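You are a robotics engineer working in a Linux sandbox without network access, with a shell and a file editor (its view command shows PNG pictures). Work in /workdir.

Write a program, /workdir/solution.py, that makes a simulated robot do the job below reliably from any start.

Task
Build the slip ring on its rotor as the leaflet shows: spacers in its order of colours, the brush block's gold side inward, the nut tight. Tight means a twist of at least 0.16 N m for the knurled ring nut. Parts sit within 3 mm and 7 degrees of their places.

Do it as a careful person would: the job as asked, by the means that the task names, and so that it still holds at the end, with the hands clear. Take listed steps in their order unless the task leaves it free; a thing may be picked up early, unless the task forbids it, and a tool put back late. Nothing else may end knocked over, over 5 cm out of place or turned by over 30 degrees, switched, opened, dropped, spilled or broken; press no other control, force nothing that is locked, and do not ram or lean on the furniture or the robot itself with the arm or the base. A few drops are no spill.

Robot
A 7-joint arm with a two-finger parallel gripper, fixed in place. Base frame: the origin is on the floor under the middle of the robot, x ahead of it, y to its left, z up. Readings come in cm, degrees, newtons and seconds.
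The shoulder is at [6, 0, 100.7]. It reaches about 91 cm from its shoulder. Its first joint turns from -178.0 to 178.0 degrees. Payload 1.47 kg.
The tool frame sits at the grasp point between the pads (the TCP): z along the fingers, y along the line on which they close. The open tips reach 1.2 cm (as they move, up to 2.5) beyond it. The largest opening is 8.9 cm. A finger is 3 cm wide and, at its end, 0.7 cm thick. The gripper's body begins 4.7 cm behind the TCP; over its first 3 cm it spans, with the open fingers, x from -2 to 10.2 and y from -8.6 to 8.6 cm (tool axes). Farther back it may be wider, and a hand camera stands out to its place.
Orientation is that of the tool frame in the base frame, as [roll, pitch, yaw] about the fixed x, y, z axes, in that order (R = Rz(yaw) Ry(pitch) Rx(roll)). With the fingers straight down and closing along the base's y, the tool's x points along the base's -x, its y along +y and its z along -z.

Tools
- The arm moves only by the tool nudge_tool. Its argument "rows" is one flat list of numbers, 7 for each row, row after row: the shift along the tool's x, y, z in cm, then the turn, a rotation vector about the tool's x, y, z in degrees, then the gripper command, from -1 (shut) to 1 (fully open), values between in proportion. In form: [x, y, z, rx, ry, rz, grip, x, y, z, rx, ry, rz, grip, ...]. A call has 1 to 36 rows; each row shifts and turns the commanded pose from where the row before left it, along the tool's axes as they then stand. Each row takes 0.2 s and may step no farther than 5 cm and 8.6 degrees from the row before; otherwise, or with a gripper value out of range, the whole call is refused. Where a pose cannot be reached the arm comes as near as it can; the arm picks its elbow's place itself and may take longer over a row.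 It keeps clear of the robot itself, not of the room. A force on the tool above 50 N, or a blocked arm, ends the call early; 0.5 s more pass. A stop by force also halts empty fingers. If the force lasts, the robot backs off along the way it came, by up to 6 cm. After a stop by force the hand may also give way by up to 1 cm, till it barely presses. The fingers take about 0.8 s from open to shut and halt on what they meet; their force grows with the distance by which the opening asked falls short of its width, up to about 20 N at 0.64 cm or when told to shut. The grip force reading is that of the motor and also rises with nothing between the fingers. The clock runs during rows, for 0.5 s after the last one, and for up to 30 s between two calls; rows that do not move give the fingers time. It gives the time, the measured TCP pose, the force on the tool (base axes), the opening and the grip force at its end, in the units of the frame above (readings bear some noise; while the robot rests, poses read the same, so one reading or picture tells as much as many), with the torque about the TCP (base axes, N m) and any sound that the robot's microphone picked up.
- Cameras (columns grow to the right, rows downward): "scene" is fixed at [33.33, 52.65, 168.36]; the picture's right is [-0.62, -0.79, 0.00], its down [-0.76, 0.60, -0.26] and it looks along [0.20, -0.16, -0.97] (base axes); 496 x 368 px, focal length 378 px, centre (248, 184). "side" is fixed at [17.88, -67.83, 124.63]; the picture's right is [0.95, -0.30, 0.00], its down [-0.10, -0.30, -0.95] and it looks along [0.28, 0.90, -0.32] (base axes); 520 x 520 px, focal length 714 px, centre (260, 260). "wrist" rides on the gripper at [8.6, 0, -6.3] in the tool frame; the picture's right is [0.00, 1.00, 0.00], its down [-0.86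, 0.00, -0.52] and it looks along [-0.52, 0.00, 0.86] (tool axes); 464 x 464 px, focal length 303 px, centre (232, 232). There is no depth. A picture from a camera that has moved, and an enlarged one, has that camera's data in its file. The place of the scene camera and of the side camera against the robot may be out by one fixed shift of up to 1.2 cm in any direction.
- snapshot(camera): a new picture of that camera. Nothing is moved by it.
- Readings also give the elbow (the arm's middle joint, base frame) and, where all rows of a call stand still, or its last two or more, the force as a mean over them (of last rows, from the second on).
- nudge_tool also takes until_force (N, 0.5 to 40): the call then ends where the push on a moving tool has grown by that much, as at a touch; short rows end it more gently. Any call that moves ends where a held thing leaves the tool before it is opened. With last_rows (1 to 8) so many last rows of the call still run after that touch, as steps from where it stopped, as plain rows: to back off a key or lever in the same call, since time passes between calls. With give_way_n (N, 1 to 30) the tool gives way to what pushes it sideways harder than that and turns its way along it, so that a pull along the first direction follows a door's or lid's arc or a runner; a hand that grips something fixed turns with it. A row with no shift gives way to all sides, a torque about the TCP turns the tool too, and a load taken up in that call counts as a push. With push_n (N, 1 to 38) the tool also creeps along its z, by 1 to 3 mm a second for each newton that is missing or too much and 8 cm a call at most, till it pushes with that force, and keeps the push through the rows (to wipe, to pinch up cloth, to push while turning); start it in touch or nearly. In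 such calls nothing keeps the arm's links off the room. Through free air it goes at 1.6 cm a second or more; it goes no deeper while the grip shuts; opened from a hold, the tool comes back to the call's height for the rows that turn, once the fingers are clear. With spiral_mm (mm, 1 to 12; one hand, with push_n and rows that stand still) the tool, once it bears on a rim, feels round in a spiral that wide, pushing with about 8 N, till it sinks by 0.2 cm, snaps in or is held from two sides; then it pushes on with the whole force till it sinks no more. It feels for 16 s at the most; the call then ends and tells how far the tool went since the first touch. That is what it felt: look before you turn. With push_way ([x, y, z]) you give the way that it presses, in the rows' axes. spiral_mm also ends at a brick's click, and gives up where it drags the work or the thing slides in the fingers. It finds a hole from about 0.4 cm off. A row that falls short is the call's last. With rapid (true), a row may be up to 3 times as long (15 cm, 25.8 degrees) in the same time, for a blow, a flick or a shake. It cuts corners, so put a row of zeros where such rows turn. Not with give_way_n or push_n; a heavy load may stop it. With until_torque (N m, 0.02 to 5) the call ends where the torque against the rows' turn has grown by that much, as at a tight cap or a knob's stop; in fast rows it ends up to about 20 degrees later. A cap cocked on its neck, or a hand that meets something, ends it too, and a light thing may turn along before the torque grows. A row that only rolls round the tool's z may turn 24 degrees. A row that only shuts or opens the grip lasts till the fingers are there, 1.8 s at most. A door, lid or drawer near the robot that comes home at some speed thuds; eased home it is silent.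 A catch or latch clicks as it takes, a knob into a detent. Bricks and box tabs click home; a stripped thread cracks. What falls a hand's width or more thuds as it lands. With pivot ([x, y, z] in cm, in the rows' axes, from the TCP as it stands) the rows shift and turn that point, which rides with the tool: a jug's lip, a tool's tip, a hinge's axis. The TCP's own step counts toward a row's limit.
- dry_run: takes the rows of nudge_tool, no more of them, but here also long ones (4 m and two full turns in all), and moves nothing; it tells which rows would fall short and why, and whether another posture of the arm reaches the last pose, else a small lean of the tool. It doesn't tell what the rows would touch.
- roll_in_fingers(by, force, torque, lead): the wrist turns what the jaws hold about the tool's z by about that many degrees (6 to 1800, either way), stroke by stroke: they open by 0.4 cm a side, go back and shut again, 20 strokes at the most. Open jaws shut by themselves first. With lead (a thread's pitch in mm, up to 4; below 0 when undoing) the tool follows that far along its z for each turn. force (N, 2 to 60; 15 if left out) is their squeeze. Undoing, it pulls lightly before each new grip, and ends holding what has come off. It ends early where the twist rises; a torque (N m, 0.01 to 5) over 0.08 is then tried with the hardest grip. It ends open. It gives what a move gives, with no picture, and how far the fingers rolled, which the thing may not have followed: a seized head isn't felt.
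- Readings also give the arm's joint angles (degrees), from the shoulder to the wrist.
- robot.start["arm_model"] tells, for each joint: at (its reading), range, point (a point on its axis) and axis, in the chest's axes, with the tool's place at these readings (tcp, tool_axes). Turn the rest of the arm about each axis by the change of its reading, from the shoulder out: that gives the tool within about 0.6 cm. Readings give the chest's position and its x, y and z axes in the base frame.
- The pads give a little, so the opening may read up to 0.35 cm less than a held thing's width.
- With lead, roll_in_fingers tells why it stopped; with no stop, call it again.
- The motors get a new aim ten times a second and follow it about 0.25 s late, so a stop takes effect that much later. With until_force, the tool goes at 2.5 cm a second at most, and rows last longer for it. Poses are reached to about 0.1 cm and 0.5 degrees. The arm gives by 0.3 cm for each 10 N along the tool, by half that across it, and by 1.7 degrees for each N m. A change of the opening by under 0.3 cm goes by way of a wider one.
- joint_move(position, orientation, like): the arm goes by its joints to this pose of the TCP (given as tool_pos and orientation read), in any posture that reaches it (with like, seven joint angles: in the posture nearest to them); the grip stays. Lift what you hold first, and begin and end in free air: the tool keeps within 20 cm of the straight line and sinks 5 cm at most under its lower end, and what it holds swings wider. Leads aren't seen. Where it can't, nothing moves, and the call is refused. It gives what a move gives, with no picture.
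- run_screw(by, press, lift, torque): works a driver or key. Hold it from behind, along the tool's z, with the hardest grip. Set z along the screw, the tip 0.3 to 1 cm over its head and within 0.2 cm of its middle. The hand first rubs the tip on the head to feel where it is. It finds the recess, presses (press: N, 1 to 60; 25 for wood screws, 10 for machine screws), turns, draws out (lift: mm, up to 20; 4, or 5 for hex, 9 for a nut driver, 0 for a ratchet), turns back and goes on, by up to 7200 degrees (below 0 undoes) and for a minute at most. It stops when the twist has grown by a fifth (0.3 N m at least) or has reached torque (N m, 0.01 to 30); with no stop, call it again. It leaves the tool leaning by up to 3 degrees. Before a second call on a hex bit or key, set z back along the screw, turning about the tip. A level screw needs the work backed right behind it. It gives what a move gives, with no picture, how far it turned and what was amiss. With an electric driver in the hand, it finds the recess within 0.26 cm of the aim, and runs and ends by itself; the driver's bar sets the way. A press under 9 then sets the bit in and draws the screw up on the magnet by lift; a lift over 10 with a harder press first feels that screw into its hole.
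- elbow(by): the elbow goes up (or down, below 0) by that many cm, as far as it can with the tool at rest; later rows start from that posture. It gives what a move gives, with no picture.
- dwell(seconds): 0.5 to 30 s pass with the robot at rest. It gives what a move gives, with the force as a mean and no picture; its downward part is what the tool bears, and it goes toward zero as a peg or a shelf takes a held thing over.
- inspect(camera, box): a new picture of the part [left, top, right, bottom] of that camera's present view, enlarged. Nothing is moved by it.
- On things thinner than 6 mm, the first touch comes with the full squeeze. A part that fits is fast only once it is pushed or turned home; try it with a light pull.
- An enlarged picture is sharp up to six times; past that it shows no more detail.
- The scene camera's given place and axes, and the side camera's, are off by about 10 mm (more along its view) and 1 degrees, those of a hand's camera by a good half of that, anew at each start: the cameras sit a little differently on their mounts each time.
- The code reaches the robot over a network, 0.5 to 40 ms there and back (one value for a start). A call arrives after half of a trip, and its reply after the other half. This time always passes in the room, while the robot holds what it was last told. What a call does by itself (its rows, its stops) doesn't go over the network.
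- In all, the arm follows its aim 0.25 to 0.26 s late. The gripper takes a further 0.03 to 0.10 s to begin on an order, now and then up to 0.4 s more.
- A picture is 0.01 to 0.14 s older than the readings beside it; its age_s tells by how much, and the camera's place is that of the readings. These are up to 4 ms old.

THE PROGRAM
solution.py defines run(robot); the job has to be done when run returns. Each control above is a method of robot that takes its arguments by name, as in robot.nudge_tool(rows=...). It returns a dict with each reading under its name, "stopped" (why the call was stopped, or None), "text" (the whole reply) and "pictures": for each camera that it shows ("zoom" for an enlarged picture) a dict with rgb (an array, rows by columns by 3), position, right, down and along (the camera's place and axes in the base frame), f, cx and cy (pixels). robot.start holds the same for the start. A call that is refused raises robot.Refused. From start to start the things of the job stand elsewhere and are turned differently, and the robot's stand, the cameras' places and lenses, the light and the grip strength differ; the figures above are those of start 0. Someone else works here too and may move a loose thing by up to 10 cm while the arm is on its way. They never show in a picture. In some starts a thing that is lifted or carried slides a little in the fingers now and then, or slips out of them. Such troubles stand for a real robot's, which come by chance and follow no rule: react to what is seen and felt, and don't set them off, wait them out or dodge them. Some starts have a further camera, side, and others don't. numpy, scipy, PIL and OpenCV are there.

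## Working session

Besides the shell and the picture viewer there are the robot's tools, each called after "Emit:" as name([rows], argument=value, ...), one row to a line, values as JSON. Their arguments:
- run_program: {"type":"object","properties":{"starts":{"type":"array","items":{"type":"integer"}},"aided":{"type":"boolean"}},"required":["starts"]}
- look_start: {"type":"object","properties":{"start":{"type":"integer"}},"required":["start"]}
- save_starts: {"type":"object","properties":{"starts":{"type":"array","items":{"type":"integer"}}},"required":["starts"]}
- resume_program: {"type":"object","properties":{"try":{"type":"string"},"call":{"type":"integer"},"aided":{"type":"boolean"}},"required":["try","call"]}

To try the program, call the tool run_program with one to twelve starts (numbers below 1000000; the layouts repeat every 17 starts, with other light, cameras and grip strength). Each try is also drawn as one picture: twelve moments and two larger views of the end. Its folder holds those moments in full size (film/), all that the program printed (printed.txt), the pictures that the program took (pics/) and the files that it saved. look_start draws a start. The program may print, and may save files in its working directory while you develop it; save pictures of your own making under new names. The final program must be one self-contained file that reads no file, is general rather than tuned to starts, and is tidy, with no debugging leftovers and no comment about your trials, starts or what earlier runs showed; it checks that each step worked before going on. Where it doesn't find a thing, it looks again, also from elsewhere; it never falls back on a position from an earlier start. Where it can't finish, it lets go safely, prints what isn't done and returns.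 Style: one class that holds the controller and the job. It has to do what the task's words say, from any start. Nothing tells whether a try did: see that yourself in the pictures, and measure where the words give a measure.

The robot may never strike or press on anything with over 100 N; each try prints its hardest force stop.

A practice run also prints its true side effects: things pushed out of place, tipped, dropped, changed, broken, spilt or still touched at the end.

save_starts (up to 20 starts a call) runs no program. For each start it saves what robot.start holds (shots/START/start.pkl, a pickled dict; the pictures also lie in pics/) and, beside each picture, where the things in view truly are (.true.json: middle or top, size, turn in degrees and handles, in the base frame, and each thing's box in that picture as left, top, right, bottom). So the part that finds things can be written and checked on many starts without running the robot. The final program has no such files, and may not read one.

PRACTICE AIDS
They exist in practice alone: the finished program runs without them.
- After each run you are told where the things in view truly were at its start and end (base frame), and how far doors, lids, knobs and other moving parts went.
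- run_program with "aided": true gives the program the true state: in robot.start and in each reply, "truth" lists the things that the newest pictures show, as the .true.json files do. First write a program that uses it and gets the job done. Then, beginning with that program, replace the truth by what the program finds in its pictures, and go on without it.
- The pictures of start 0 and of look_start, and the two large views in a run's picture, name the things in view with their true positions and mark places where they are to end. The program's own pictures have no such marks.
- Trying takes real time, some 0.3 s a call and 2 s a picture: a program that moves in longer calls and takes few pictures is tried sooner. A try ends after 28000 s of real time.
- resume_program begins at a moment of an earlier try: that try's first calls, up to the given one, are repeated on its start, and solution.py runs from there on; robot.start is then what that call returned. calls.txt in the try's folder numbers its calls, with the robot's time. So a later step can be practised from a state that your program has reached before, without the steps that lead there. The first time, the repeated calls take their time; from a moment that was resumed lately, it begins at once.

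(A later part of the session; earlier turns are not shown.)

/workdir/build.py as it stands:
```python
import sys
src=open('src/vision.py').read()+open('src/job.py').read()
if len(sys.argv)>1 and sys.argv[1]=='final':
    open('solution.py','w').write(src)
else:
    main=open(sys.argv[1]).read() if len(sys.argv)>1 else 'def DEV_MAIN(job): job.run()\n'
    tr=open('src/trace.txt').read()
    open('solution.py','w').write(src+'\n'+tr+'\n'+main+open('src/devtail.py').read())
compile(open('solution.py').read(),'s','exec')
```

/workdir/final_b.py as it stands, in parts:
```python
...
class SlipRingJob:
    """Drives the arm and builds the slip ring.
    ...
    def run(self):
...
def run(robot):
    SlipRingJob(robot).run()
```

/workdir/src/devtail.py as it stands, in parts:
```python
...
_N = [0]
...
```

View /tmp/m1.png

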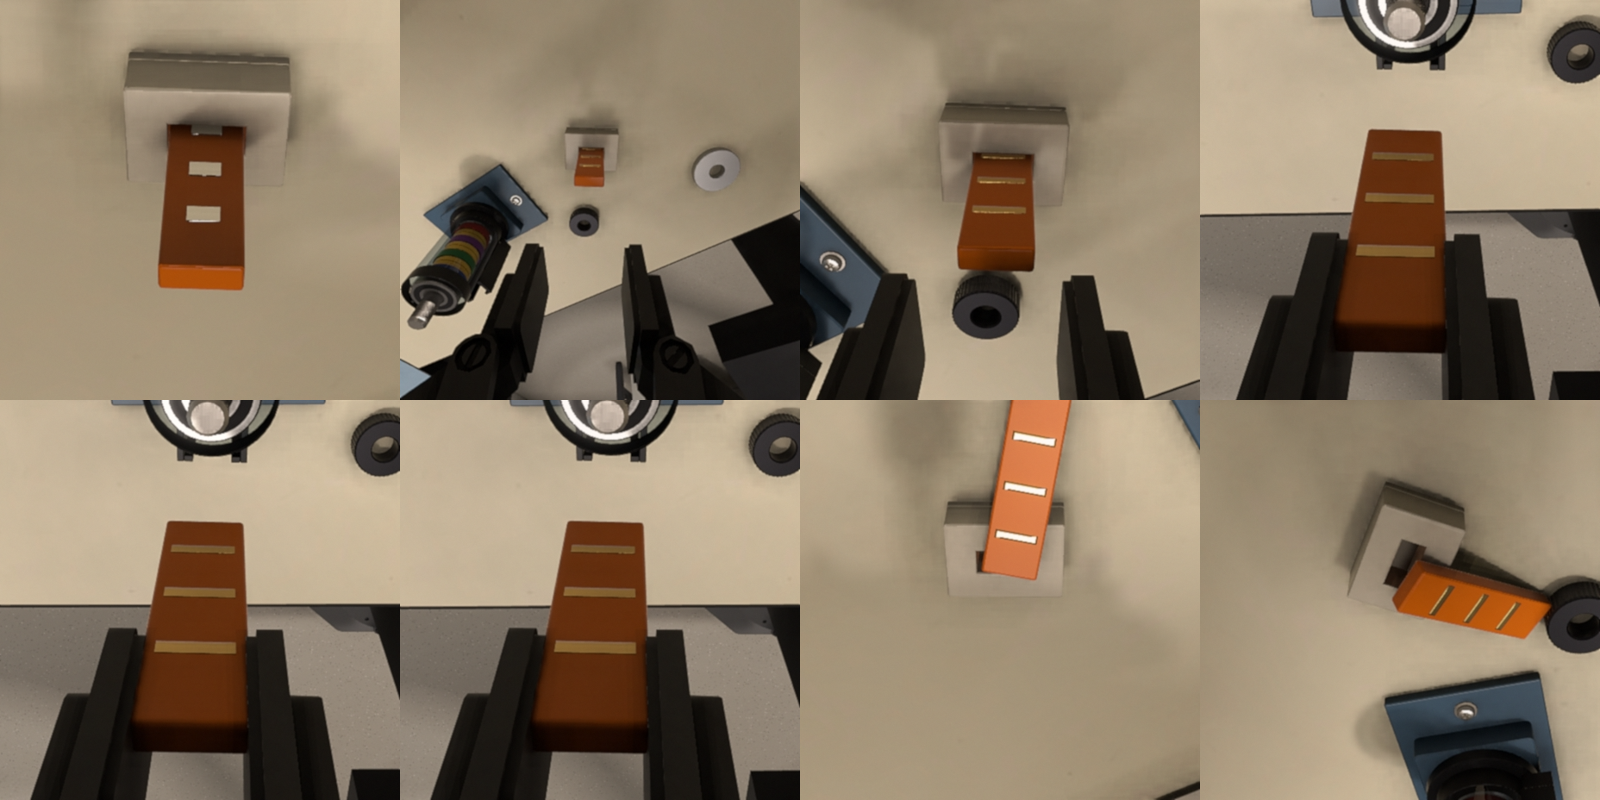

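```bash
cd /workdir && cat src/devtail.py; cat src/trace.txt; cat d_slip.py
```

```text
# ---- development wrapper
import pickle, time, os, traceback, sys
np.set_printoptions(precision=2, suppress=True, linewidth=200)
_LOG = open("log.txt", "w")
_N = [0]
_VIEWS = []
def log(*a):
    print(*a, file=_LOG, flush=True)
class Proxy:
    def __init__(s, r): s._r = r; s.start = r.start; s.Refused = r.Refused
    def __getattr__(s, name):
        def call(**kw):
            r = getattr(s._r, name)(**kw); _N[0] += 1
            assert r.get('t', 0) < 1900
            if name in ("snapshot", "inspect"):
                log(f"  #{_N[0]} {name} view{len(_VIEWS)}")
            else:
                o = {k: v for k, v in kw.items() if k != "rows"}
                extra = [l for l in r["text"].split("\n") if l.split(":")[0] not in ("t", "tool_pos", "orientation", "wrist_force", "mean force", "ft_torque", "finger_gap", "grasp_force", "joint angles", "elbow", "chest position", "chest axes", "joints allow a turn about the tool's z of")]
                log(f"  #{_N[0]} {name[:5]} n{len(kw.get('rows', [])) // 7} {o or ''} t{r.get('t')} {r.get('tool_pos')} {r.get('orientation')} F{r.get('mean force', r.get('wrist_force'))} gap{r.get('finger_gap')} j{[round(j) for j in r.get('joint angles', [])]}", *extra)
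            return r
        return call
def short(v):
    if isinstance(v, Record): return "<" + " ".join(f"{k}={short(x)}" for k, x in vars(v).items() if k in ("kind", "at", "order", "top", "middle", "floor")) + ">"
    if isinstance(v, (list, tuple)): return "(" + ", ".join(short(x) for x in v[:5]) + ")"
    if isinstance(v, (float, np.floating)): return f"{v:.2f}"
    if callable(v): return v.__name__
    return str(v)
def trace(owner, name, args=True):
    f = getattr(owner, name) if owner else globals()[name]
    def g(*a, **k):
        r = f(*a, **k)
        log(f"{name}({', '.join(short(x) for x in a[bool(owner):][:2]) if args else ''}) -> {short(r)}")
        return r
    setattr(owner, name, g) if owner else globals().__setitem__(name, g)
_picture = SlipRingJob.picture
def picture(self, *a, **k):
    v = _picture(self, *a, **k); v.n = len(_VIEWS); v.marks = []
    v.state = dict(position=self.position, axes=self.axes, gap=self.gap, call=_N[0], foot=self.foot, front=self.front, stack=self.stack, held=self.held and Record(**vars(self.held)))
    c = Record(**vars(v)); c.rgb = cv2.imencode('.jpg', v.rgb.astype(np.uint8), [1, 95])[1]; c.hidden = cv2.imencode('.png', v.hidden)[1]
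    _VIEWS.append(c); return v
SlipRingJob.picture = picture
_fit = fit_pose
def fit_pose(views, shape, pose_of, guess, reaches, slack=None):
    x, q = _fit(views, shape, pose_of, guess, reaches, slack)
    if len(x) > 2 or reaches[-1] < 0.06:
        for v in views:
            v.marks.append((q, posed(shape.outline(v, pose_of(x))[0], pose_of(x))[:, :3].astype(np.float32)))
    return x, q
_see = SlipRingJob.see_held
def see_held(self, *a):
    o, t, s = self.held.origin, self.held.tilt, self.held.spin; n = len(_VIEWS); r = _see(self, *a)
    log("HELD", self.held.thing.kind, r, self.held.origin, "moved", self.held.origin - o, f"tilt {self.held.tilt:.1f} ({self.held.tilt - t:+.1f}) spin {self.held.spin - s:+.1f} looks {len(_VIEWS) - n} q {max([m[0] for v in _VIEWS[n:] for m in v.marks] + [0]):.2f}")
    return r
SlipRingJob.see_held = see_held
_notice = SlipRingJob.notice
def notice(self, views):
    n = len(self.things); _notice(self, views)
    if len(self.things) > n: log("NEW", "; ".join(f"{t.kind} {t.at[:2]} {t.score:.1f}" for t in self.things[n:]))
SlipRingJob.notice = notice
for n in TRACE_M.split():
    if hasattr(SlipRingJob, n): trace(SlipRingJob, n)
for n in TRACE_F.split():
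    if n in globals(): trace(None, n, False)
_turn = SlipRingJob.housing_turn
def housing_turn(self):
    log(f"HOUSING TURN {wrap(self.housing[3] - self.front - 180):.1f}"); return _turn(self)
SlipRingJob.housing_turn = housing_turn
def run(robot):
    job = SlipRingJob(Proxy(robot)); t0 = time.time()
    try:
        DEV_MAIN(job)
    except Exception:
        log(traceback.format_exc()); print(traceback.format_exc()[-120:])
    log("END foot", job.foot, "front", job.front, "leaflet", job.leaflet, "mount", job.mount, "real", round(time.time() - t0), "cpu", round(time.process_time()))
    pickle.dump(_VIEWS, open("views.pkl", "wb"))
TRACE_M = "read_order ring_grasp take_ring approach grasp insert ring_lift put_ring add tall_grasp take_tall take_housing take_block lower press put_back set_down block_lift true_up_housing measure measure_perched find_fallen set_upright retrieve draw_clear leave_edge"
TRACE_F = "find_plate calibrate read_leaflet block_face block_end search_pose"
def DEV_MAIN(job):
    rng = np.random.default_rng(int(abs(job.robot.start["pictures"]["wrist"]["rgb"].sum())) + SEED)
    real = job.robot._r.nudge_tool
    state = Record(held=None, fuse=None, count={})
    class R:
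        def __getattr__(s, n): return getattr(job_robot, n)
    job_robot = job.robot._r
    def nudge_tool(rows, **kw):
        if job.held is not state.held:
            state.held = job.held; state.fuse = None
            if job.held and job.held.thing is not None:
                k = job.held.thing.kind
                if rng.random() < CHANCE.get(k, CHANCE["ring"]) and state.count.get(k, 0) < 1: state.fuse = rng.uniform(0.35, 1.0) * 16; state.kind = k
        rows = list(rows); n = len(rows) // 7
        if job.held and state.fuse is not None and not kw:
            if state.fuse < n - 1:
                k = int(state.fuse); state.fuse = None; state.count[state.kind] = state.count.get(state.kind, 0) + 1
                rows = (rows + [0, 0, 0, 0, 0, 0, -1] * 7)[:7 * min(36, k + 9)]
                for i in (k, k + 1): rows[7 * i + 6] = 2 * (job.gap + 1.5) / FULL_GAP - 1
                log("==== SLIP", state.kind, "row", k, "of", n, "from", job.position)
            elif job.position[2] < job.table + 12 or n > 2: state.fuse = max(state.fuse - n, 0)
        return real(rows=rows, **kw)
    r = R(); r.nudge_tool = nudge_tool; job.robot._r = r
    job.run()
SEED = 0
CHANCE = dict(ring=0.6, housing=0.9, block=0.9)
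```

```bash
cd /workdir && cat > d_one.py <<'E'
def DEV_MAIN(job):
    add = SlipRingJob.add
    def add2(self, kind):
        state = {k: v for k, v in vars(self).items() if k != "robot"}
        state["things"] = [vars(t) for t in self.things]
        for k in ("leaflet", "stand"):
            state[k] = state[k] and vars(state[k])
        pickle.dump(state, open(f"state_{kind}_{_N[0]}.pkl", "wb"))
        return add(self, kind)
    SlipRingJob.add = add2
    job.run()
E
python3 build.py d_one.py; grep -n "class Record\|^Record" -A3 src/vision.py; cat d_top.py | head -30
```

```text
def DEV_MAIN(job):
    rng = np.random.default_rng(int(abs(job.robot.start["pictures"]["wrist"]["rgb"].sum())))
    put = job.put_ring; count = {}
    def put_ring(kind):
        count[kind] = count.get(kind, 0) + 1
        if count[kind] <= TIMES.get(kind, 0):
            r, a, h = rng.uniform(*OFF), job.front + rng.uniform(-80, 80), rng.uniform(0.1, 0.3)
            pose = job.carrying_pose(job.foot + r * heading(a) + (SHAFT_TOP + h) * UP, job.bearing(job.foot))
            job.travel(*pose); job.move(*pose)
            log("==== SLIP", kind, round(r, 2), round(a), round(h, 2))
            job.held = None; job.set_opening(job.gap + rng.uniform(0.4, 1.2)); job.set_opening(job.gap)
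            raise InterruptedError("test")
        return put(kind)
    job.put_ring = put_ring
    job.run()
TIMES = dict(cover=3, nut=1); OFF = (0.62, 0.8)
```

Emit:
run_program(starts=[8007])

```text
start 8007: the program ran to its end; ended at 690 s after 333 calls; force stops 0; side effects: none; picture: runs/039_start8007/film.png
truly, at the start (base frame, cm): ball bearing middle [48.5, 54.0, 74.5], turned -68.0 degrees; red spacer middle [56.3, 52.7, 74.4], turned -137.0 degrees; brass contact ring middle [58.9, 45.4, 74.4], turned 113.0 degrees; purple spacer middle [46.4, 30.5, 74.4], turned -125.0 degrees; brass contact ring middle [69.1, 54.3, 74.4], turned 53.0 degrees; green spacer middle [65.0, 43.3, 74.4], turned 36.0 degrees; brass contact ring middle [49.8, 39.6, 74.4], turned 134.0 degrees; blue spacer middle [44.6, 47.6, 74.4], turned 29.0 degrees; ball bearing middle [59.0, 61.8, 74.5], turned 29.0 degrees; clear housing middle [63.5, 22.8, 77.9], turned 6.0 degrees; orange brush block middle [57.1, 19.9, 77.7], turned -124.0 degrees; end cover middle [49.3, 11.5, 74.4], turned -76.0 degrees; knurled ring nut middle [50.8, 24.8, 74.6], turned 75.0 degrees; blue lead middle [54.0, -4.9, 74.2]; red lead middle [54.1, -16.0, 74.2]; brush stand middle [57.1, 19.9, 74.9], turned -124.0 degrees
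truly, at the end (base frame, cm): ball bearing middle [56.5, 33.0, 76.9], turned -83.0 degrees; red spacer middle [56.5, 33.0, 77.8], turned -150.0 degrees; brass contact ring middle [56.5, 33.0, 78.6], turned 116.0 degrees; purple spacer middle [56.5, 33.0, 79.5], turned -135.0 degrees; brass contact ring middle [56.5, 33.0, 82.0], turned 46.0 degrees; green spacer middle [56.5, 33.0, 81.1], turned 34.0 degrees; brass contact ring middle [56.5, 33.0, 80.3], turned 176.0 degrees; blue spacer middle [56.5, 33.0, 82.8], turned 12.0 degrees; ball bearing middle [56.5, 33.0, 83.7], turned 14.0 degrees; clear housing middle [55.9, 32.9, 80.3], turned -86.0 degrees; orange brush block middle [53.9, 32.8, 80.5], turned -86.0 degrees; end cover middle [56.5, 33.0, 84.7], turned -56.0 degrees; knurled ring nut middle [56.5, 33.0, 85.8], turned -141.0 degrees; slip ring rotor middle [56.5, 33.0, 80.4], turned -88.0 degrees; brush stand middle [57.1, 19.9, 74.9], turned -123.0 degrees; leaflet middle [83.9, 33.0, 87.3], turned -90.0 degrees
The slip ring is built and its nut is tight.
```

```bash
cd /workdir && ls runs/039_start8007 | tr '\n' ' '; L=runs/039_start8007/log.txt; a=$(grep -n "^add(housing" $L | cut -d: -f1); b=$(grep -n "^add(block" $L | cut -d: -f1); sed -n "$((a-6)),${b}p" $L | sed -E 's/ j\[[^]]*\]//' | cut -c1-210; tail -2 $L | cut -c1-400; grep -n "^POCKET\|^BLOCK\|^STAND\|^HOUSING" -A1 src/vision.py | cut -c1-200
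```

```text
calls.txt film film.png log.txt pics printed.txt solution.py state_bearing_190.pkl state_bearing_27.pkl state_block_242.pkl state_blue_169.pkl state_brass_108.pkl state_brass_149.pkl state_brass_68.pkl state_cover_271.pkl state_green_129.pkl state_housing_216.pkl state_nut_290.pkl state_purple_87.pkl state_red_47.pkl views.pkl   #241 nudge n36  t383.6 [56.35, 26.78, 95.57] [179.8, 4.7, -92.4] F[0.1, 0.2, 0.1] gap8.88
  #242 inspect view60
search_pose() -> ([ 56.57  32.91  76.33 178.7 ], 0.75)
measure(<>, [56.55 32.99 80.21]) -> ([ 56.57  32.91  76.33 178.7 ], (<>, <>))
HOUSING TURN -1.3
true_up_housing(see_housing) -> None
add(housing) -> None
  #243 nudge n35  t392.4 [52.01, 23.35, 93.82] [179.9, 4.7, 146.4] F[0.2, 0.7, 0.0] gap8.88
  #244 inspect view61
  #245 nudge n36  t400.1 [55.66, 13.68, 93.55] [-179.9, 5.0, -104.2] F[-0.7, -0.6, 0.5] gap8.88
  #246 inspect view62
search_pose() -> ([ 57.1   19.88  74.32 147.2   -0.04  -0.15], 0.95)
measure(<>, [57.18 19.8  78.21]) -> ([ 57.1   19.88  74.32 147.2   -0.04  -0.15], (<>, <>))
block_face() -> -1.00
block_face() -> 0
  #247 nudge n36  t409.3 [51.9, 23.23, 91.63] [-179.8, 10.1, 147.5] F[-0.5, -1.0, -0.8] gap8.88
  #248 inspect view63
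block_face() -> -1.00
tall_grasp(<kind=block at=[57.18 19.8  74.01]>, [ 57.1   19.88  74.32 147.2   -0.04  -0.15]) -> ([56.22 20.45 81.22], 327.20, 0)
  #249 nudge n26  t415.1 [56.08, 20.44, 90.3] [-179.7, 0.1, -32.8] F[0.0, -0.6, -0.5] gap3.35
  #250 snapshot view64
  #251 nudge n12 {'until_force': 5} t418.1 [56.25, 20.43, 84.35] [179.9, 0.2, -32.7] F[-0.8, -0.3, -0.3] gap3.35
lower([56.22 20.45 84.42], 327.20) -> -0.07
approach(<kind=block at=[57.18 19.8  74.01]>, ([56.22 20.45 81.22], 327.20, 0)) -> True
  #252 inspect view65
  #253 nudge n4 {'until_force': 5} t419.5 [56.24, 20.46, 82.72] [179.7, -0.3, -32.7] F[0.1, -0.7, -0.6] gap3.35
lower([56.22 20.45 82.72], 327.20) -> 0.00
  #254 nudge n1  t420.2 [56.25, 20.42, 82.42] [-179.7, 0.0, -33.3] F[0.0, 0.0, -1.7] gap3.35
  #255 nudge n5 {'until_force': 5} t421.7 [56.23, 20.39, 81.3] [179.9, 0.2, -32.8] F[0.1, 0.0, -0.2] gap3.35
lower([56.22 20.45 81.22], 327.20) -> 0.08
  #256 nudge n1  t422.6 [56.23, 20.39, 81.31] [179.9, 0.2, -32.7] F[-0.12, -0.11, 0.27] gap2.0
grasp(([56.22 20.45 81.22], 327.20, 0), 2.00) -> True
take_tall(<kind=block at=[57.09 19.89 74.32]>, <>) -> True
take_block(<kind=block at=[57.09 19.89 74.32]>) -> True
leave_edge() -> None
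  #257 nudge n5  t424.1 [56.21, 20.42, 83.31] [179.9, 0.2, -32.8] F[0.0, -0.1, 0.5] gap2.0
  #258 nudge n6  t425.8 [56.12, 20.38, 95.19] [-179.7, 0.1, -32.8] F[0.0, 0.3, -0.6] gap2.0
  #259 nudge n5  t427.3 [52.92, 33.08, 95.4] [179.8, 0.3, -1.2] F[-0.1, 0.7, 0.4] gap2.0
  #260 inspect view66
search_pose() -> ([ 53.76  33.06  88.18 178.28  -0.1 ], 0.98)
search_pose() -> ([ 53.58  33.06  87.91 178.46  -4.49], 0.87)
HELD block True [ 1.02 -0.01  6.99] moved [-0.   -0.01  0.  ] tilt -0.2 (+0.0) spin -0.4 looks 1 q 0.98
  #261 nudge n1  t428.2 [52.98, 32.98, 95.4] [179.9, 0.3, -0.7] F[0.1, 0.5, -0.4] gap2.0
  #262 nudge n13 {'until_force': 5} t431.3 [52.97, 32.97, 89.2] [-179.8, 0.0, -0.7] F[0.3, 0.3, -0.5] gap2.0
lower([52.98 32.97 89.27], -0.79) -> -0.07
  #263 nudge n1  t432.1 [53.01, 33.03, 89.36] [179.9, 0.2, -0.7] F[-0.3, 0.3, 0.4] gap2.0
  #264 nudge n11 {'until_force': 4} t434.8 [52.97, 32.86, 87.68] [-180.0, 0.4, -0.7] F[-0.9, 0.5, 0.0] gap2.0
lower([52.98 32.97 87.72], -0.79) -> -0.04
insert([53.97 32.96 81.93], 1.20) -> True
  #265 nudge n11 {'until_force': 6} t437.5 [52.93, 32.87, 84.67] [-179.9, 0.0, -1.0] F[-2.3, 2.0, -0.1] gap2.0
lower([52.97 32.86 84.63], -0.70) -> 0.04
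  #266 nudge n1  t438.4 [53.01, 32.78, 84.55] [-179.9, 0.0, -1.0] F[-0.59, 0.61, 0.43] gap3.21
  #267 nudge n3  t439.5 [52.98, 32.78, 90.32] [-179.9, 0.0, -1.0] F[-0.2, -0.2, -0.6] gap3.21
  #268 nudge n23  t444.7 [50.78, 35.39, 97.69] [-179.9, 5.0, 158.4] F[-0.1, 0.3, 0.7] gap8.88
  #269 inspect view67
  #270 nudge n36  t452.4 [56.3, 26.78, 97.65] [180.0, 5.0, -92.2] F[0.4, 0.8, -0.3] gap8.88
  #271 inspect view68
search_pose() -> ([ 53.92  32.77  77.17 178.71], 0.93)
measure(<>, [56.55 32.99 82.21]) -> ([ 53.92  32.77  77.17 178.71], (<>, <>))
search_pose() -> ([  56.61   32.88   76.35 -177.98], 0.81)
block_lift() -> -0.04
HOUSING TURN 2.0
true_up_housing(g) -> None
add(block) -> None
       [ 0.,  1.,  0.],
       [ 0.,  0.,  1.]])) mount [ 0.59 -0.29  0.21  0.19 -0.22  0.62] real 827 cpu 19
25:HOUSING_HEIGHT = 7.9
26:BLOCK_HEIGHT = 6.6
27:POCKET = Record(out=2.6, floor=0.8, top=5.6)
28-FLANGE_MIDDLE = 2.1
--
276:HOUSING, HOUSING_ON_ROTOR = (
277-    solid(shade, lathe_faces((2.1, 0), (2.1, 0.8)), lathe_faces((2.1, 7.1), (2.1, 7.9)),
--
282:BLOCK, BLOCK_IN_STAND, BLOCK_IN_POCKET = (
283-    solid(orangeness, box_faces(-0.365, 0.365, -0.96, 0.96, 0, BLOCK_HEIGHT), above=low) for low in (-1, 1.6, 5.1))
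284:BLOCK_IN_HAND = solid(orangeness, box_faces(-0.39, 0.39, -0.98, 0.98, 0, BLOCK_HEIGHT))
285:BLOCK_TOP = box_faces(-0.5, 0.5, -1.1, 1.1, 4.6, 6.7)
286:STAND = box_faces(-1.8, 1.8, -2.4, 2.4, -0.4, 1.6)
287-
```

```bash
cd /workdir && cat > d_res.py <<'E'
def DEV_MAIN(job):
    print(job.robot.start["text"][:700])
    job.robot.inspect(camera="wrist", box=[132, 60, 332, 260])
    try:
        job.robot.snapshot(camera="side")
    except Exception as e: print(e)
E
python3 build.py d_res.py
```

```text
(no output)
```

Emit:
resume_program(try="038_start8007", call=274, aided=true)

```text
start 8007: the program ran to its end; ended at 452 s after 2 calls; force stops 0; side effects: sr brush is still touched; picture: runs/040_start8007/film.png
truly, at the start (base frame, cm): ball bearing middle [48.5, 54.0, 74.5], turned -68.0 degrees; red spacer middle [56.3, 52.7, 74.4], turned -137.0 degrees; brass contact ring middle [58.9, 45.4, 74.4], turned 113.0 degrees; purple spacer middle [46.4, 30.5, 74.4], turned -125.0 degrees; brass contact ring middle [69.1, 54.3, 74.4], turned 53.0 degrees; green spacer middle [65.0, 43.3, 74.4], turned 36.0 degrees; brass contact ring middle [49.8, 39.6, 74.4], turned 134.0 degrees; blue spacer middle [44.6, 47.6, 74.4], turned 29.0 degrees; ball bearing middle [59.0, 61.8, 74.5], turned 29.0 degrees; clear housing middle [63.5, 22.8, 77.9], turned 6.0 degrees; orange brush block middle [57.1, 19.9, 77.7], turned -124.0 degrees; end cover middle [49.3, 11.5, 74.4], turned -76.0 degrees; knurled ring nut middle [50.8, 24.8, 74.6], turned 75.0 degrees; blue lead middle [54.0, -4.9, 74.2]; red lead middle [54.1, -16.0, 74.2]; brush stand middle [57.1, 19.9, 74.9], turned -124.0 degrees
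truly, at the end (base frame, cm): ball bearing middle [56.5, 33.0, 76.9], turned -86.0 degrees; red spacer middle [56.5, 33.0, 77.8], turned -93.0 degrees; brass contact ring middle [56.5, 33.0, 80.3], turned 115.0 degrees; purple spacer middle [56.5, 33.0, 79.5], turned -139.0 degrees; brass contact ring middle [56.5, 33.0, 82.0], turned 45.0 degrees; green spacer middle [56.5, 33.0, 81.1], turned 33.0 degrees; brass contact ring middle [56.5, 33.0, 78.6], turned 159.0 degrees; blue spacer middle [56.5, 33.0, 82.8], turned 12.0 degrees; ball bearing middle [56.5, 33.0, 83.7], turned 12.0 degrees; clear housing middle [55.9, 33.0, 80.3], turned -92.0 degrees; orange brush block middle [54.3, 33.1, 87.6], turned -92.0 degrees; end cover middle [49.3, 11.5, 74.4], turned -76.0 degrees; knurled ring nut middle [50.8, 24.8, 74.6], turned 75.0 degrees; slip ring rotor middle [56.5, 33.0, 80.4], turned -90.0 degrees; brush stand middle [57.1, 19.9, 74.9], turned -124.0 degrees; leaflet middle [83.9, 33.0, 87.3], turned -90.0 degrees
t: 452.2
tool_pos: [53.33, 33.09, 91.07]
orientation: [-179.9, 0.0, -1.0]
wrist_force: [-0.9, -0.7, 1.2]
ft_torque: [0.0, 0.02, 0.01]
finger_gap: 2.03
grasp_force: 28.3
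joint angles: [39.2, 23.3, -5.0, 95.7, 2.3, 61.0, 34.4]
elbow: [19.02, 9.94, 125.28]
joints allow a turn about the tool's z of: [150.0, -220.0]
chest position: [-0.01, 0.01, 100.7]
chest axes: [[1.0, 0.0, 0.0], [0.0, 1.0, 0.0], [0.0, 0.0, 1.0]]
stopped in row 11: the force on the tool changed by as much as was asked; the commanded pose now lies on the row's line, as far along as the tool got
```

```bash
cd /workdir && sed -n 1,420p src/vision.py
```

```text
"""Builds a slip ring on its rotor as the leaflet shows. Lengths are in cm, angles in degrees."""
from contextlib import suppress
from types import SimpleNamespace as Record

import cv2
import numpy as np
from scipy.ndimage import gaussian_filter1d, maximum_filter
from scipy.optimize import least_squares
from scipy.spatial.transform import Rotation

UP = np.array([0.0, 0.0, 1.0])

# The hand, with its camera's place and direction in the tool frame.
FULL_GAP = 8.9
CAMERA = np.array([8.6, 0.0, -6.3])
GAZE = np.array([-0.5176, 0.0, 0.8556])

# The kit: parts as (radius, height), the rotor's heights above the bench.
HUES = {"red": (357, 14), "purple": (290, 35), "green": (135, 40), "blue": (222, 25)}
RINGS = {"bearing": (1.6, 1.0), "brass": (1.4, 0.9), "cover": (2.05, 0.8), "nut": (1.5, 1.2),
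         **{colour: (1.5, 0.8) for colour in HUES}}
SIZES = {**RINGS, "housing": (3.5, 7.9), "block": (1.2, 6.6)}
OUTLINES = {"housing": [(2.5, 7.9), (3.6, 5.7)], "block": [(1.3, 7.1), (2.8, 1.9)]}    # with pocket or stand
BORE = 0.63
HOUSING_HEIGHT = 7.9
BLOCK_HEIGHT = 6.6
POCKET = Record(out=2.6, floor=0.8, top=5.6)
FLANGE_MIDDLE = 2.1
FLANGE_TOP = 2.4
SHAFT_TOP = 12.3
NUT_PITCH_MM = 1.0
NUT_TORQUES = (0.2,) * 6 + (0.18,) * 3 + (0.17,) * 2    # N m, call by call; a weak grip may slip before the higher one

# How far the fit of a fallen part may stray from its guess: x, y, z, the way and angle of its lean, its spin.
FALLEN_SLACK = (1, 1, 0.3, 10, 5, 10)

# The bench's rough height, which the calibration refines.
BENCH = 74.0

# The leaflet: its lean, half its width, its height, its line spacing, and how far right of its middle the spacers show.
LEAN = np.radians(30)
LEAFLET = Record(half=21.3, top=28, line=8.8, icons=4.05)

# What stands round the rotor, placed (back, left) from it. Boxes have half their depth and width, and their height:
# the holder's plate and socket, then a tray and a row of sockets of the neighbouring jobs, whose leaflets follow.
FIXED_BOXES = ((0, 0, 3.5, 5, 0.5), (0, 0, 2.9, 2.9, 1.8), (-8, 42.5, 5.5, 7, 3), (20, -49, 5, 20, 7))
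OTHER_LEAFLETS = ((8, 57), (22, -57))


# Geometry

def wrap(degrees):
    return (degrees + 180) % 360 - 180


def heading(degrees):
    a = np.radians(degrees)
    return np.stack([np.cos(a), np.sin(a), 0 * a], -1)


def upright(x, y, z, yaw=0.0):
    return Record(origin=np.array([x, y, z], float), axes=np.array([heading(yaw), heading(yaw + 90), UP]))


def standing(p):
    """A pose from x, y, z and yaw; two more angles tip it about its x and y, where tall parts are held."""
    pose = upright(*p[:4])
    if len(p) > 4:
        pose.axes = Rotation.from_rotvec(p[4:] @ pose.axes[:2], degrees=True).apply(pose.axes)
        pose.origin += 5.5 * (UP - pose.axes[2])
    return pose


def leaning(p, middle):
    """A pose from the place of the point that far up its axis, the way and angle of its lean, and its spin."""
    axes = Rotation.from_euler("ZYZ", p[3:], degrees=True).as_matrix().T
    return Record(origin=p[:3] - middle * axes[2], axes=axes)


def posed(outline, pose):
    return np.hstack([outline[:, :3] @ pose.axes + pose.origin, outline[:, 3:] @ pose.axes])


def circle(centre, radius, angles, axes=np.eye(3)):
    """Points on a circle and its tangents there, as one array of six columns."""
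    return np.hstack([centre + radius * heading(angles) @ axes, heading(angles + 90) @ axes])


def segment(a, b, count):
    steps = (np.arange(count)[:, None] + 1) / (count + 1)
    return np.hstack([a + (b - a) * steps, np.tile((b - a) / np.linalg.norm(b - a), (count, 1))])


def box_faces(x0, x1, y0, y1, z0, z1):
    corners = np.array([[x, y, z] for x in (x0, x1) for y in (y0, y1) for z in (z0, z1)], float)
    return corners[[[0, 1, 3, 2], [4, 5, 7, 6], [0, 1, 5, 4], [2, 3, 7, 6], [0, 2, 6, 4], [1, 3, 7, 5]]]


def lathe_faces(*profile, sides=48):
    """The faces swept by a profile of (radius, height) points round the z axis."""
    ring = heading(np.linspace(0, 360, sides + 1))
    levels = [r * ring + z * UP for r, z in profile]
    return np.concatenate([np.stack([a[:-1], a[1:], b[1:], b[:-1]], 1) for a, b in zip(levels, levels[1:])])


# Pictures

def make_view(picture, mount):
    axes = np.array([picture["right"], picture["down"], picture["along"]], float)
    view = Record(rgb=picture["rgb"].astype(np.float32), hidden=np.zeros(picture["rgb"].shape[:2], np.uint8),
                  given=(np.array(picture["position"], float), axes), f=picture["f"],
                  centre=np.array([picture["cx"], picture["cy"]]) - 0.5)
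    return remount(view, mount)


def remount(view, mount):
    """Corrects a view's camera pose by the mount's error: a shift and a turn in the camera's axes."""
    position, axes = view.given
    view.pos = position + mount[:3] @ axes
    view.axes = Rotation.from_rotvec(mount[3:], degrees=True).as_matrix() @ axes
    return view


def project(view, points):
    q = (points - view.pos) @ view.axes.T
    return view.centre + view.f * q[..., :2] / np.maximum(q[..., 2:], 1e-3)


def unproject(view, pixels, z):
    flat = (np.asarray(pixels, float) - view.centre) / view.f
    rays = np.concatenate([flat, np.ones_like(flat[..., :1])], -1) @ view.axes
    return view.pos + rays * (z - view.pos[2]) / np.minimum(rays[..., 2:], -1e-3)


def triangulate(views, pixels):
    matrix, target = np.zeros((3, 3)), np.zeros(3)
    for view, pixel in zip(views, pixels):
        ray = np.append((pixel - view.centre) / view.f, 1) @ view.axes
        flatten = np.eye(3) - np.outer(ray, ray) / (ray @ ray)
        matrix, target = matrix + flatten, target + flatten @ view.pos
    return np.linalg.solve(matrix, target)


def pixels_per_cm(view, point):
    return view.f / np.linalg.norm(point - view.pos)


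def in_frame(view, pixels, margin=2):
    size = np.array(view.rgb.shape[1::-1])
    return np.all((pixels > margin) & (pixels < size - 1 - margin), -1)


def sample(image, pixels):
    grid = pixels.astype(np.float32).reshape(pixels.shape[0], -1, 2)
    values = cv2.remap(image, grid, None, cv2.INTER_LINEAR, borderMode=cv2.BORDER_REPLICATE)
    return values.reshape(pixels.shape[:-1] + image.shape[2:])


def plan_view(view, z, scale, limit=42):
    """The picture laid onto the level plane at z: its image and each pixel's place in the room."""
    h, w = view.rgb.shape[:2]
    middle = unproject(view, [w / 2, h / 2], z)
    corners = unproject(view, [[0, 0], [w, 0], [0, h], [w, h]], z)
    low, high = np.maximum(corners.min(0), middle - limit), np.minimum(corners.max(0), middle + limit)
    x, y = np.meshgrid(np.arange(low[0], high[0], 1 / scale), np.arange(low[1], high[1], 1 / scale))
    places = np.stack([x, y, np.full_like(x, z)], -1)
    pixels = project(view, places)
    shrink = pixels_per_cm(view, middle) / scale
    source = cv2.GaussianBlur(view.rgb, (0, 0), 0.4 * shrink) if shrink > 1.5 else view.rgb
    return sample(source, pixels), places, in_frame(view, pixels)


def paint(view, faces, fine=1):
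    """The mask that these faces cover in the view."""
    mask = np.zeros(np.array(view.rgb.shape[:2]) * fine, np.uint8)
    for corners in ((project(view, faces) + 0.5) * fine - 0.5).clip(-2e4, 2e4):
        cv2.fillConvexPoly(mask, np.int32(corners * 16 + 0.5), 1, cv2.LINE_8, 4)
    return mask


def shown(view, pixels):
    return in_frame(view, pixels) & (sample(view.hidden, pixels) == 0)


def hsv(rgb):
    return np.moveaxis(cv2.cvtColor(np.float32(rgb) / 255, cv2.COLOR_RGB2HSV), -1, 0)


def blobs(mask):
    count, labels = cv2.connectedComponents(mask.astype(np.uint8))
    return [np.nonzero(labels == k) for k in range(1, count)]


def darkness(rgb):
    return -60 * np.log(rgb.mean(-1) + 20)


def blueness(rgb):
    return 200 * (rgb[..., 2] - rgb[..., 0]) / (rgb[..., 2] + rgb[..., 0] + 40)


def greyness(rgb):
    """Evenly high on light and dark greys, and low on both the bright bench and the blue plate."""
    blue, dark = blueness(rgb), darkness(rgb)
    return 2 * np.minimum(dark - 1.3 * (blue - np.median(blue)).clip(0), np.percentile(dark, 25) + 35)


def orangeness(rgb):
    return 300 * (rgb[..., 0] - rgb[..., 1]) / (rgb[..., 0] + rgb[..., 1] + 20)


def tones(rgb):
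    return 24 * np.sqrt(rgb + 4)


# Shapes and the fitting of their poses

def directions(view, outline):
    pixels = project(view, outline[:, :3])
    along = project(view, outline[:, :3] + 0.01 * outline[:, 3:]) - pixels
    along /= np.linalg.norm(along, axis=1, keepdims=True) + 1e-9
    return pixels, along, along[:, ::-1] * [1, -1]


def solid(shade, *faces, above=-1.0):
    """A body of four-sided faces, brighter than its surroundings in the map shade(rgb) and seen above a height."""
    faces = np.concatenate(faces)
    ends = {tuple(sorted((tuple(a), tuple(b)))) for face in faces.round(4) for a, b in zip(face, np.roll(face, 1, 0))}
    lines = [(np.array(a), np.array(b)) for a, b in sorted(ends) if a != b]
    edges = np.vstack([segment(a, b, max(1, int(np.linalg.norm(b - a) / 0.22))) for a, b in lines])
    edges = edges[edges[:, 2] > above]

    def outline(view, pose):
        """The edge points on the silhouette, and on which side of each the body lies."""
        mask = paint(view, faces @ pose.axes + pose.origin, 3).astype(np.float32)
        pixels, _, across = directions(view, posed(edges, pose))
        near, far = (sample(mask, (pixels + d * across) * 3 + 1) - sample(mask, (pixels - d * across) * 3 + 1)
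                     for d in (0.7, 2.0))
        keep = near * far > 0.8
        return edges[keep], np.sign(near[keep])

    return Record(outline=outline, shade=shade, pitch=0.2)


def edge_on(view, pose):
    """Whether a ring is seen so nearly from its side that the circles on its face merge into one line."""
    sight = view.pos - pose.origin
    return abs(sight @ pose.axes[2]) < 0.25 * np.linalg.norm(sight)


def ring_shape(kind, mounted=False):
    """A ring's circular edges, in the frame of its underside. On the shaft only its top face counts."""
    radius, height = RINGS[kind]
    angles = np.linspace(0, 360, int(32 * radius), endpoint=False)
    rim, foot = (circle(z * UP, radius - 0.02, angles) for z in (height, 0))
    mouth, throat = (circle(z * UP, BORE, np.arange(0, 360, 15.0)) for z in (height - 0.07, 0.07))
    top = [rim] + [circle(height * UP, r, angles) for r in (1.347, 0.927) if kind == "bearing"]

    def outline(view, pose):
        eye = pose.axes @ (view.pos - pose.origin)
        slant = eye[:2] / max(abs(eye[2]), 1.0) * height
        facing = foot[:, :2] @ slant > 0.12 * radius
        through = np.linalg.norm(throat[:, :2] + 0.85 * slant, axis=1) < BORE - 0.08
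        points = np.vstack(top if mounted else [*top, foot[facing], mouth, throat[through]])
        if edge_on(view, pose):
            points = np.vstack([rim[facing], foot[facing]])
        if eye[2] < 0:
            points[:, 2] = height - points[:, 2]
        return points, None

    return Record(outline=outline, shade=tones, pitch=0.08)


PLATE = solid(blueness, box_faces(-3.5, 3.5, -5.0, 5.0, 0, 0.6))
FLANGE = solid(lambda rgb: -2 * blueness(rgb), lathe_faces((0, 1.8), (2.7, 1.8), (2.7, 2.4), (0, 2.4), sides=64))
HOUSING, HOUSING_ON_ROTOR = (
    solid(shade, lathe_faces((2.1, 0), (2.1, 0.8)), lathe_faces((2.1, 7.1), (2.1, 7.9)),
          box_faces(1.8, 3.3, 1.06, 1.26, 0, 5.6), box_faces(1.8, 3.3, -1.26, -1.06, 0, 5.6),
          box_faces(3.1, 3.3, 0.73, 1.26, 0, 5.6), box_faces(3.1, 3.3, -1.26, -0.73, 0, 5.6),
          box_faces(1.9, 3.3, -1.26, 1.26, 0, POCKET.floor)) for shade in (darkness, greyness))
# The block's rounded edges make it look slimmer from aslant than it does face on, between the fingers.
BLOCK, BLOCK_IN_STAND, BLOCK_IN_POCKET = (
    solid(orangeness, box_faces(-0.365, 0.365, -0.96, 0.96, 0, BLOCK_HEIGHT), above=low) for low in (-1, 1.6, 5.1))
BLOCK_IN_HAND = solid(orangeness, box_faces(-0.39, 0.39, -0.98, 0.98, 0, BLOCK_HEIGHT))
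BLOCK_TOP = box_faces(-0.5, 0.5, -1.1, 1.1, 4.6, 6.7)
STAND = box_faces(-1.8, 1.8, -2.4, 2.4, -0.4, 1.6)


def post(radius, low, high):
    return lathe_faces((0, low), (radius, low), (radius, high), (0, high), sides=20)


def find_edges(view, image, outline, sides, reach):
    """For each point of an outline, the clearest edge within reach (cm) across it.

    With sides, only edges count at which the image rises toward that side.
    """
    pixels, along, across = directions(view, outline)
    per_cm = pixels_per_cm(view, outline[:, :3].mean(0))
    span = max(reach * per_cm, 1.5)
    steps = np.arange(-np.ceil(2 * span) - 4, np.ceil(2 * span) + 5) / 2
    strip = (pixels[:, None, None] + steps[None, :, None, None] * across[:, None, None]
             + np.arange(-1, 2)[None, None, :, None] * along[:, None, None])
    profile = sample(image, strip).mean(2)
    slope = 2 * gaussian_filter1d(profile, 1.4 * max(1, per_cm / 30), axis=1, order=1, mode="nearest")
    slope = np.linalg.norm(slope, axis=-1) if sides is None else np.maximum(slope * sides[:, None], 0)
    summit = (slope >= np.roll(slope, 1, 1)) & (slope >= np.roll(slope, -1, 1)) & (np.abs(steps) <= span)
    best = np.argmax(summit * slope * np.exp(-(steps / span) ** 2), 1).clip(1, len(steps) - 2)
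    index = np.arange(len(best))
    a, b, c = (slope[index, best + d] for d in (-1, 0, 1))
    offset = (steps[best] + 0.25 * (a - c) / np.minimum(a - 2 * b + c, -1e-6)) * summit[index, best]
    visible = shown(view, pixels)
    return Record(spot=pixels + across * offset[:, None], across=across / per_cm, visible=visible,
                  weight=summit[index, best] * visible * b ** 2 / (b ** 2 + 9))


def fit_pose(views, shape, pose_of, guess, reaches, slack=None):
    """Fits the pose pose_of(parameters) of a shape to the edges in the views.

    Gives the parameters and the share of the visible outline that lies on an edge.
    """
    guess = x = np.array(guess, float)
    slack = np.full(len(x), 20.0) if slack is None else np.asarray(slack, float)
    images = [shape.shade(view.rgb) for view in views]
    for reach in reaches:
        found = []
        for view, image in zip(views, images):
            outline, sides = shape.outline(view, pose_of(x))
            if len(outline):
                found.append((view, outline, find_edges(view, image, posed(outline, pose_of(x)), sides, reach)))
        visible = sum(edge.visible.sum() for _, _, edge in found)
        if visible < 12:
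            return x, 0.0
        weight = np.concatenate([edge.weight for _, _, edge in found])

        def misses(p):
            pose = pose_of(p)
            return np.concatenate([((project(view, posed(outline, pose)[:, :3]) - edge.spot) * edge.across).sum(1)
                                   for view, outline, edge in found])

        miss = misses(x)
        jacobian = np.stack([(misses(x + d) - miss) / 1e-3 for d in 1e-3 * np.eye(len(x))], 1)
        step = np.zeros(len(x))
        for _ in range(6):
            w = weight / ((reach / 3) ** 2 + (miss + jacobian @ step) ** 2)
            step = -np.linalg.solve((jacobian.T * w) @ jacobian + np.diag(slack ** -2),
                                    (jacobian.T * w) @ miss + (x - guess) / slack ** 2)
        x = x + step
    return x, float((weight * (np.abs(miss + jacobian @ step) < max(0.6 * reach, 0.05))).sum() / visible)


def search_pose(views, shape, pose_of, seeds, spread, slack=None):
    """Tries each seed at all level shifts up to spread, then fits the most promising ones."""
    pitch = max(shape.pitch, spread / 13)
    steps = np.arange(-round(spread / pitch), round(spread / pitch) + 1) * pitch
    shifts = np.array([[dx, dy, 0] for dx in steps for dy in steps])
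    images = [cv2.GaussianBlur(shape.shade(view.rgb), (0, 0), 1) for view in views]
    tried = []
    for seed in np.array(seeds, float):
        pose, contrasts = pose_of(seed), [np.zeros((len(shifts), 1))]
        for view, image in zip(views, images):
            outline, sides = shape.outline(view, pose)
            if len(outline) == 0:
                continue
            every = 1 + len(outline) // 200
            outline = posed(outline[::every], pose)
            step = directions(view, outline)[2] * max(1, 0.7 * pitch * pixels_per_cm(view, pose.origin))
            pixels = project(view, outline[:, :3] + shifts[:, None])
            rise = sample(image, pixels + step) - sample(image, pixels - step)
            rise = np.linalg.norm(rise, axis=-1) if sides is None else rise * sides[::every]
            contrasts.append(shown(view, pixels) * np.tanh(rise / 30))
        scores = np.hstack(contrasts).mean(1)
        tried.append((scores.max(), np.concatenate([seed[:2] + shifts[scores.argmax(), :2], seed[2:]])))
    reaches = np.maximum([1.5 * pitch, pitch, 0.6 * pitch, 0.4 * shape.pitch], 0.05)
    tried.sort(key=lambda t: -t[0])
    fits = [fit_pose(views, shape, pose_of, start, reaches, slack) for _, start in tried[:4]]
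    return max(fits, key=lambda fit: fit[1])


def resting_ways(kind):
    """A part's shape, and the ways in which it may come to rest as (height of its middle, lean, spin)."""
    if kind == "housing":
        return HOUSING, [(3.95, 0, 0), (3.3, 90, 0)] + [(2.1, 90, spin) for spin in (75, 125, 180, -125, -75)]
    if kind == "block":
        propped = [(3.3 * np.cos(np.radians(lean)) + 0.4, lean, 0) for lean in (20, 32, 45, 58, 70, 80, 90)]
        return BLOCK, propped + [(3.3, 0, 0), (3.7, 0, 0), (4.2, 10, 0), (4.2, 14, 90), (1.0, 90, 90), (2.2, 90, 0)]
    radius, height = RINGS[kind]
    leans = np.radians([0, 15, 30, 45, 60, 75, 90])
    rests = [(radius * np.sin(lean) + height / 2 * np.cos(lean), np.degrees(lean), 0) for lean in leans]
    return ring_shape(kind), rests + [(height / 2 + 0.7, 0, 0), (height / 2 + 1.8, 0, 0), (radius + 0.6, 90, 0)]


# Finding things

def edge_field(image, valid):
    """Edge direction as a doubled angle, with a weight that levels off for strong edges."""
    smooth = cv2.GaussianBlur(image, (0, 0), 0.7)
    gx, gy = (cv2.Sobel(smooth, cv2.CV_32F, *d, scale=1 / 8) for d in ((1, 0), (0, 1)))
    c, s, power = (gx * gx - gy * gy).sum(-1), 2 * (gx * gy).sum(-1), (gx * gx + gy * gy).sum(-1)
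    weight = valid / (power + 40)
    return (c * weight).astype(np.float32), (s * weight).astype(np.float32)


def circle_score(field, radius, width=0.7):
    k = np.arange(-int(radius + 3), int(radius + 3) + 1)
    x, y = np.meshgrid(k, k)
    band = np.exp(-0.5 * ((np.hypot(x, y) - radius) / width) ** 2)
    band /= band.sum()
    angle = 2 * np.arctan2(y, x)
    return sum(cv2.filter2D(f, -1, band * wave(angle)) for f, wave in zip(field, (np.cos, np.sin)))


def peaks(score, least, spacing):
    rows, cols = np.nonzero((score == maximum_filter(score, spacing)) & (score > least))
    return sorted(zip(rows, cols), key=lambda rc: -score[rc])


def colour_name(rgb):
    """The name of a clear colour, or None for greys."""
    hue = hsv(np.reshape(rgb, (1, 1, 3)))[0, 0, 0]
```

```bash
cd /workdir && sed -n 225,262p runs/038_start8007/calls.txt | tr '\n' ';'; cat runs/038_start8007/pics/286_zoom.json; cat tp.py | head -30
```

```text
225 332.8 s inspect;226 340.5 s nudge_tool;227 340.5 s inspect;228 346.8 s nudge_tool;229 346.8 s snapshot;230 349.8 s nudge_tool;231 349.8 s inspect;232 351.5 s nudge_tool;233 352.2 s nudge_tool;234 354.0 s nudge_tool;235 355.6 s nudge_tool;236 357.7 s nudge_tool;237 361.0 s nudge_tool;238 361.0 s inspect;239 362.0 s nudge_tool;240 364.1 s nudge_tool;241 364.9 s nudge_tool;242 368.0 s nudge_tool;243 372.9 s nudge_tool;244 373.8 s nudge_tool;245 375.2 s nudge_tool;246 380.9 s nudge_tool;247 380.9 s inspect;248 388.6 s nudge_tool;249 388.6 s inspect;250 396.5 s nudge_tool;251 396.5 s inspect;252 404.4 s nudge_tool;253 404.4 s inspect;254 412.7 s nudge_tool;255 413.4 s nudge_tool;256 413.4 s inspect;257 421.1 s nudge_tool;258 421.1 s inspect;259 429.5 s nudge_tool;260 429.5 s inspect;261 435.2 s nudge_tool;262 435.2 s snapshot;{"position": [56.05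, 17.76, 101.27], "right": [-0.9995, 0.0331, -0.0024], "down": [0.0255, 0.8085, 0.588], "along": [0.0214, 0.5876, -0.8089], "f": 917.7, "cx": 257.8, "cy": 233.5, "age_s": 0.099}import re,glob,sys,numpy as np
for r in sorted(glob.glob(f'runs/{sys.argv[1]}*')):
    L=open(r+'/log.txt').read().split('\n'); fits=[]; print('==',r); t=None; view=None; on=False
    foot=np.array(re.search(r'insert\(\[([^\]]*)\]','\n'.join(L))[1].split(),float)
    for l in L:
        m=re.search(r' t(\d+\.\d) ',l); t=m[1] if m else t
        m=re.search(r'view(\d+)$',l); view=m[1] if m else view
        q=re.match(r'search_pose\(\) -> \(\[([^\]]*)\], (\S+)\)',l)
        if q: fits.append((np.array(q[1].split(),float),float(q[2])))
        if l.startswith('==== SLIP'): print('  ',l,'t',t,'v',view); on=True
        if 'gap0.0' in l and 'nudge' in l and ('left the tool' in l or 'thud' in l): print('   real slip',re.sub(r' j\[[^]]*\]| F\[[^]]*\]','',l)[:75])
        if l.startswith('press'): print('     press')
        if l.startswith('ring_lift') and not on: continue
        if 'thud' in l and on: print('     thud',t)
        if l.startswith('ring_lift'): print('    ',l,'v',view)
        if l.startswith('measure_perched'): print('     perched','None' not in l,'v',view,max(f[1] for f in fits[-8:]))
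        m=re.match(r'find_fallen\((\w+),.*middle=\[([^\]]*)\] floor=(\S+)>',l)
        if m:
            c=np.array(m[2].split(),float); f=[x for x in fits if len(x[0])==6 and np.abs(x[0][:3]-c).max()<0.02][-1]
            print('    ',m[1],'t',t,'r %.1f h %.1f floor %.1f lean %.0f q %.2f'%(np.hypot(*(c-foot)[:2]),c[2]-74,float(m[3])-74,f[0][4],f[1]),'v',view)
```

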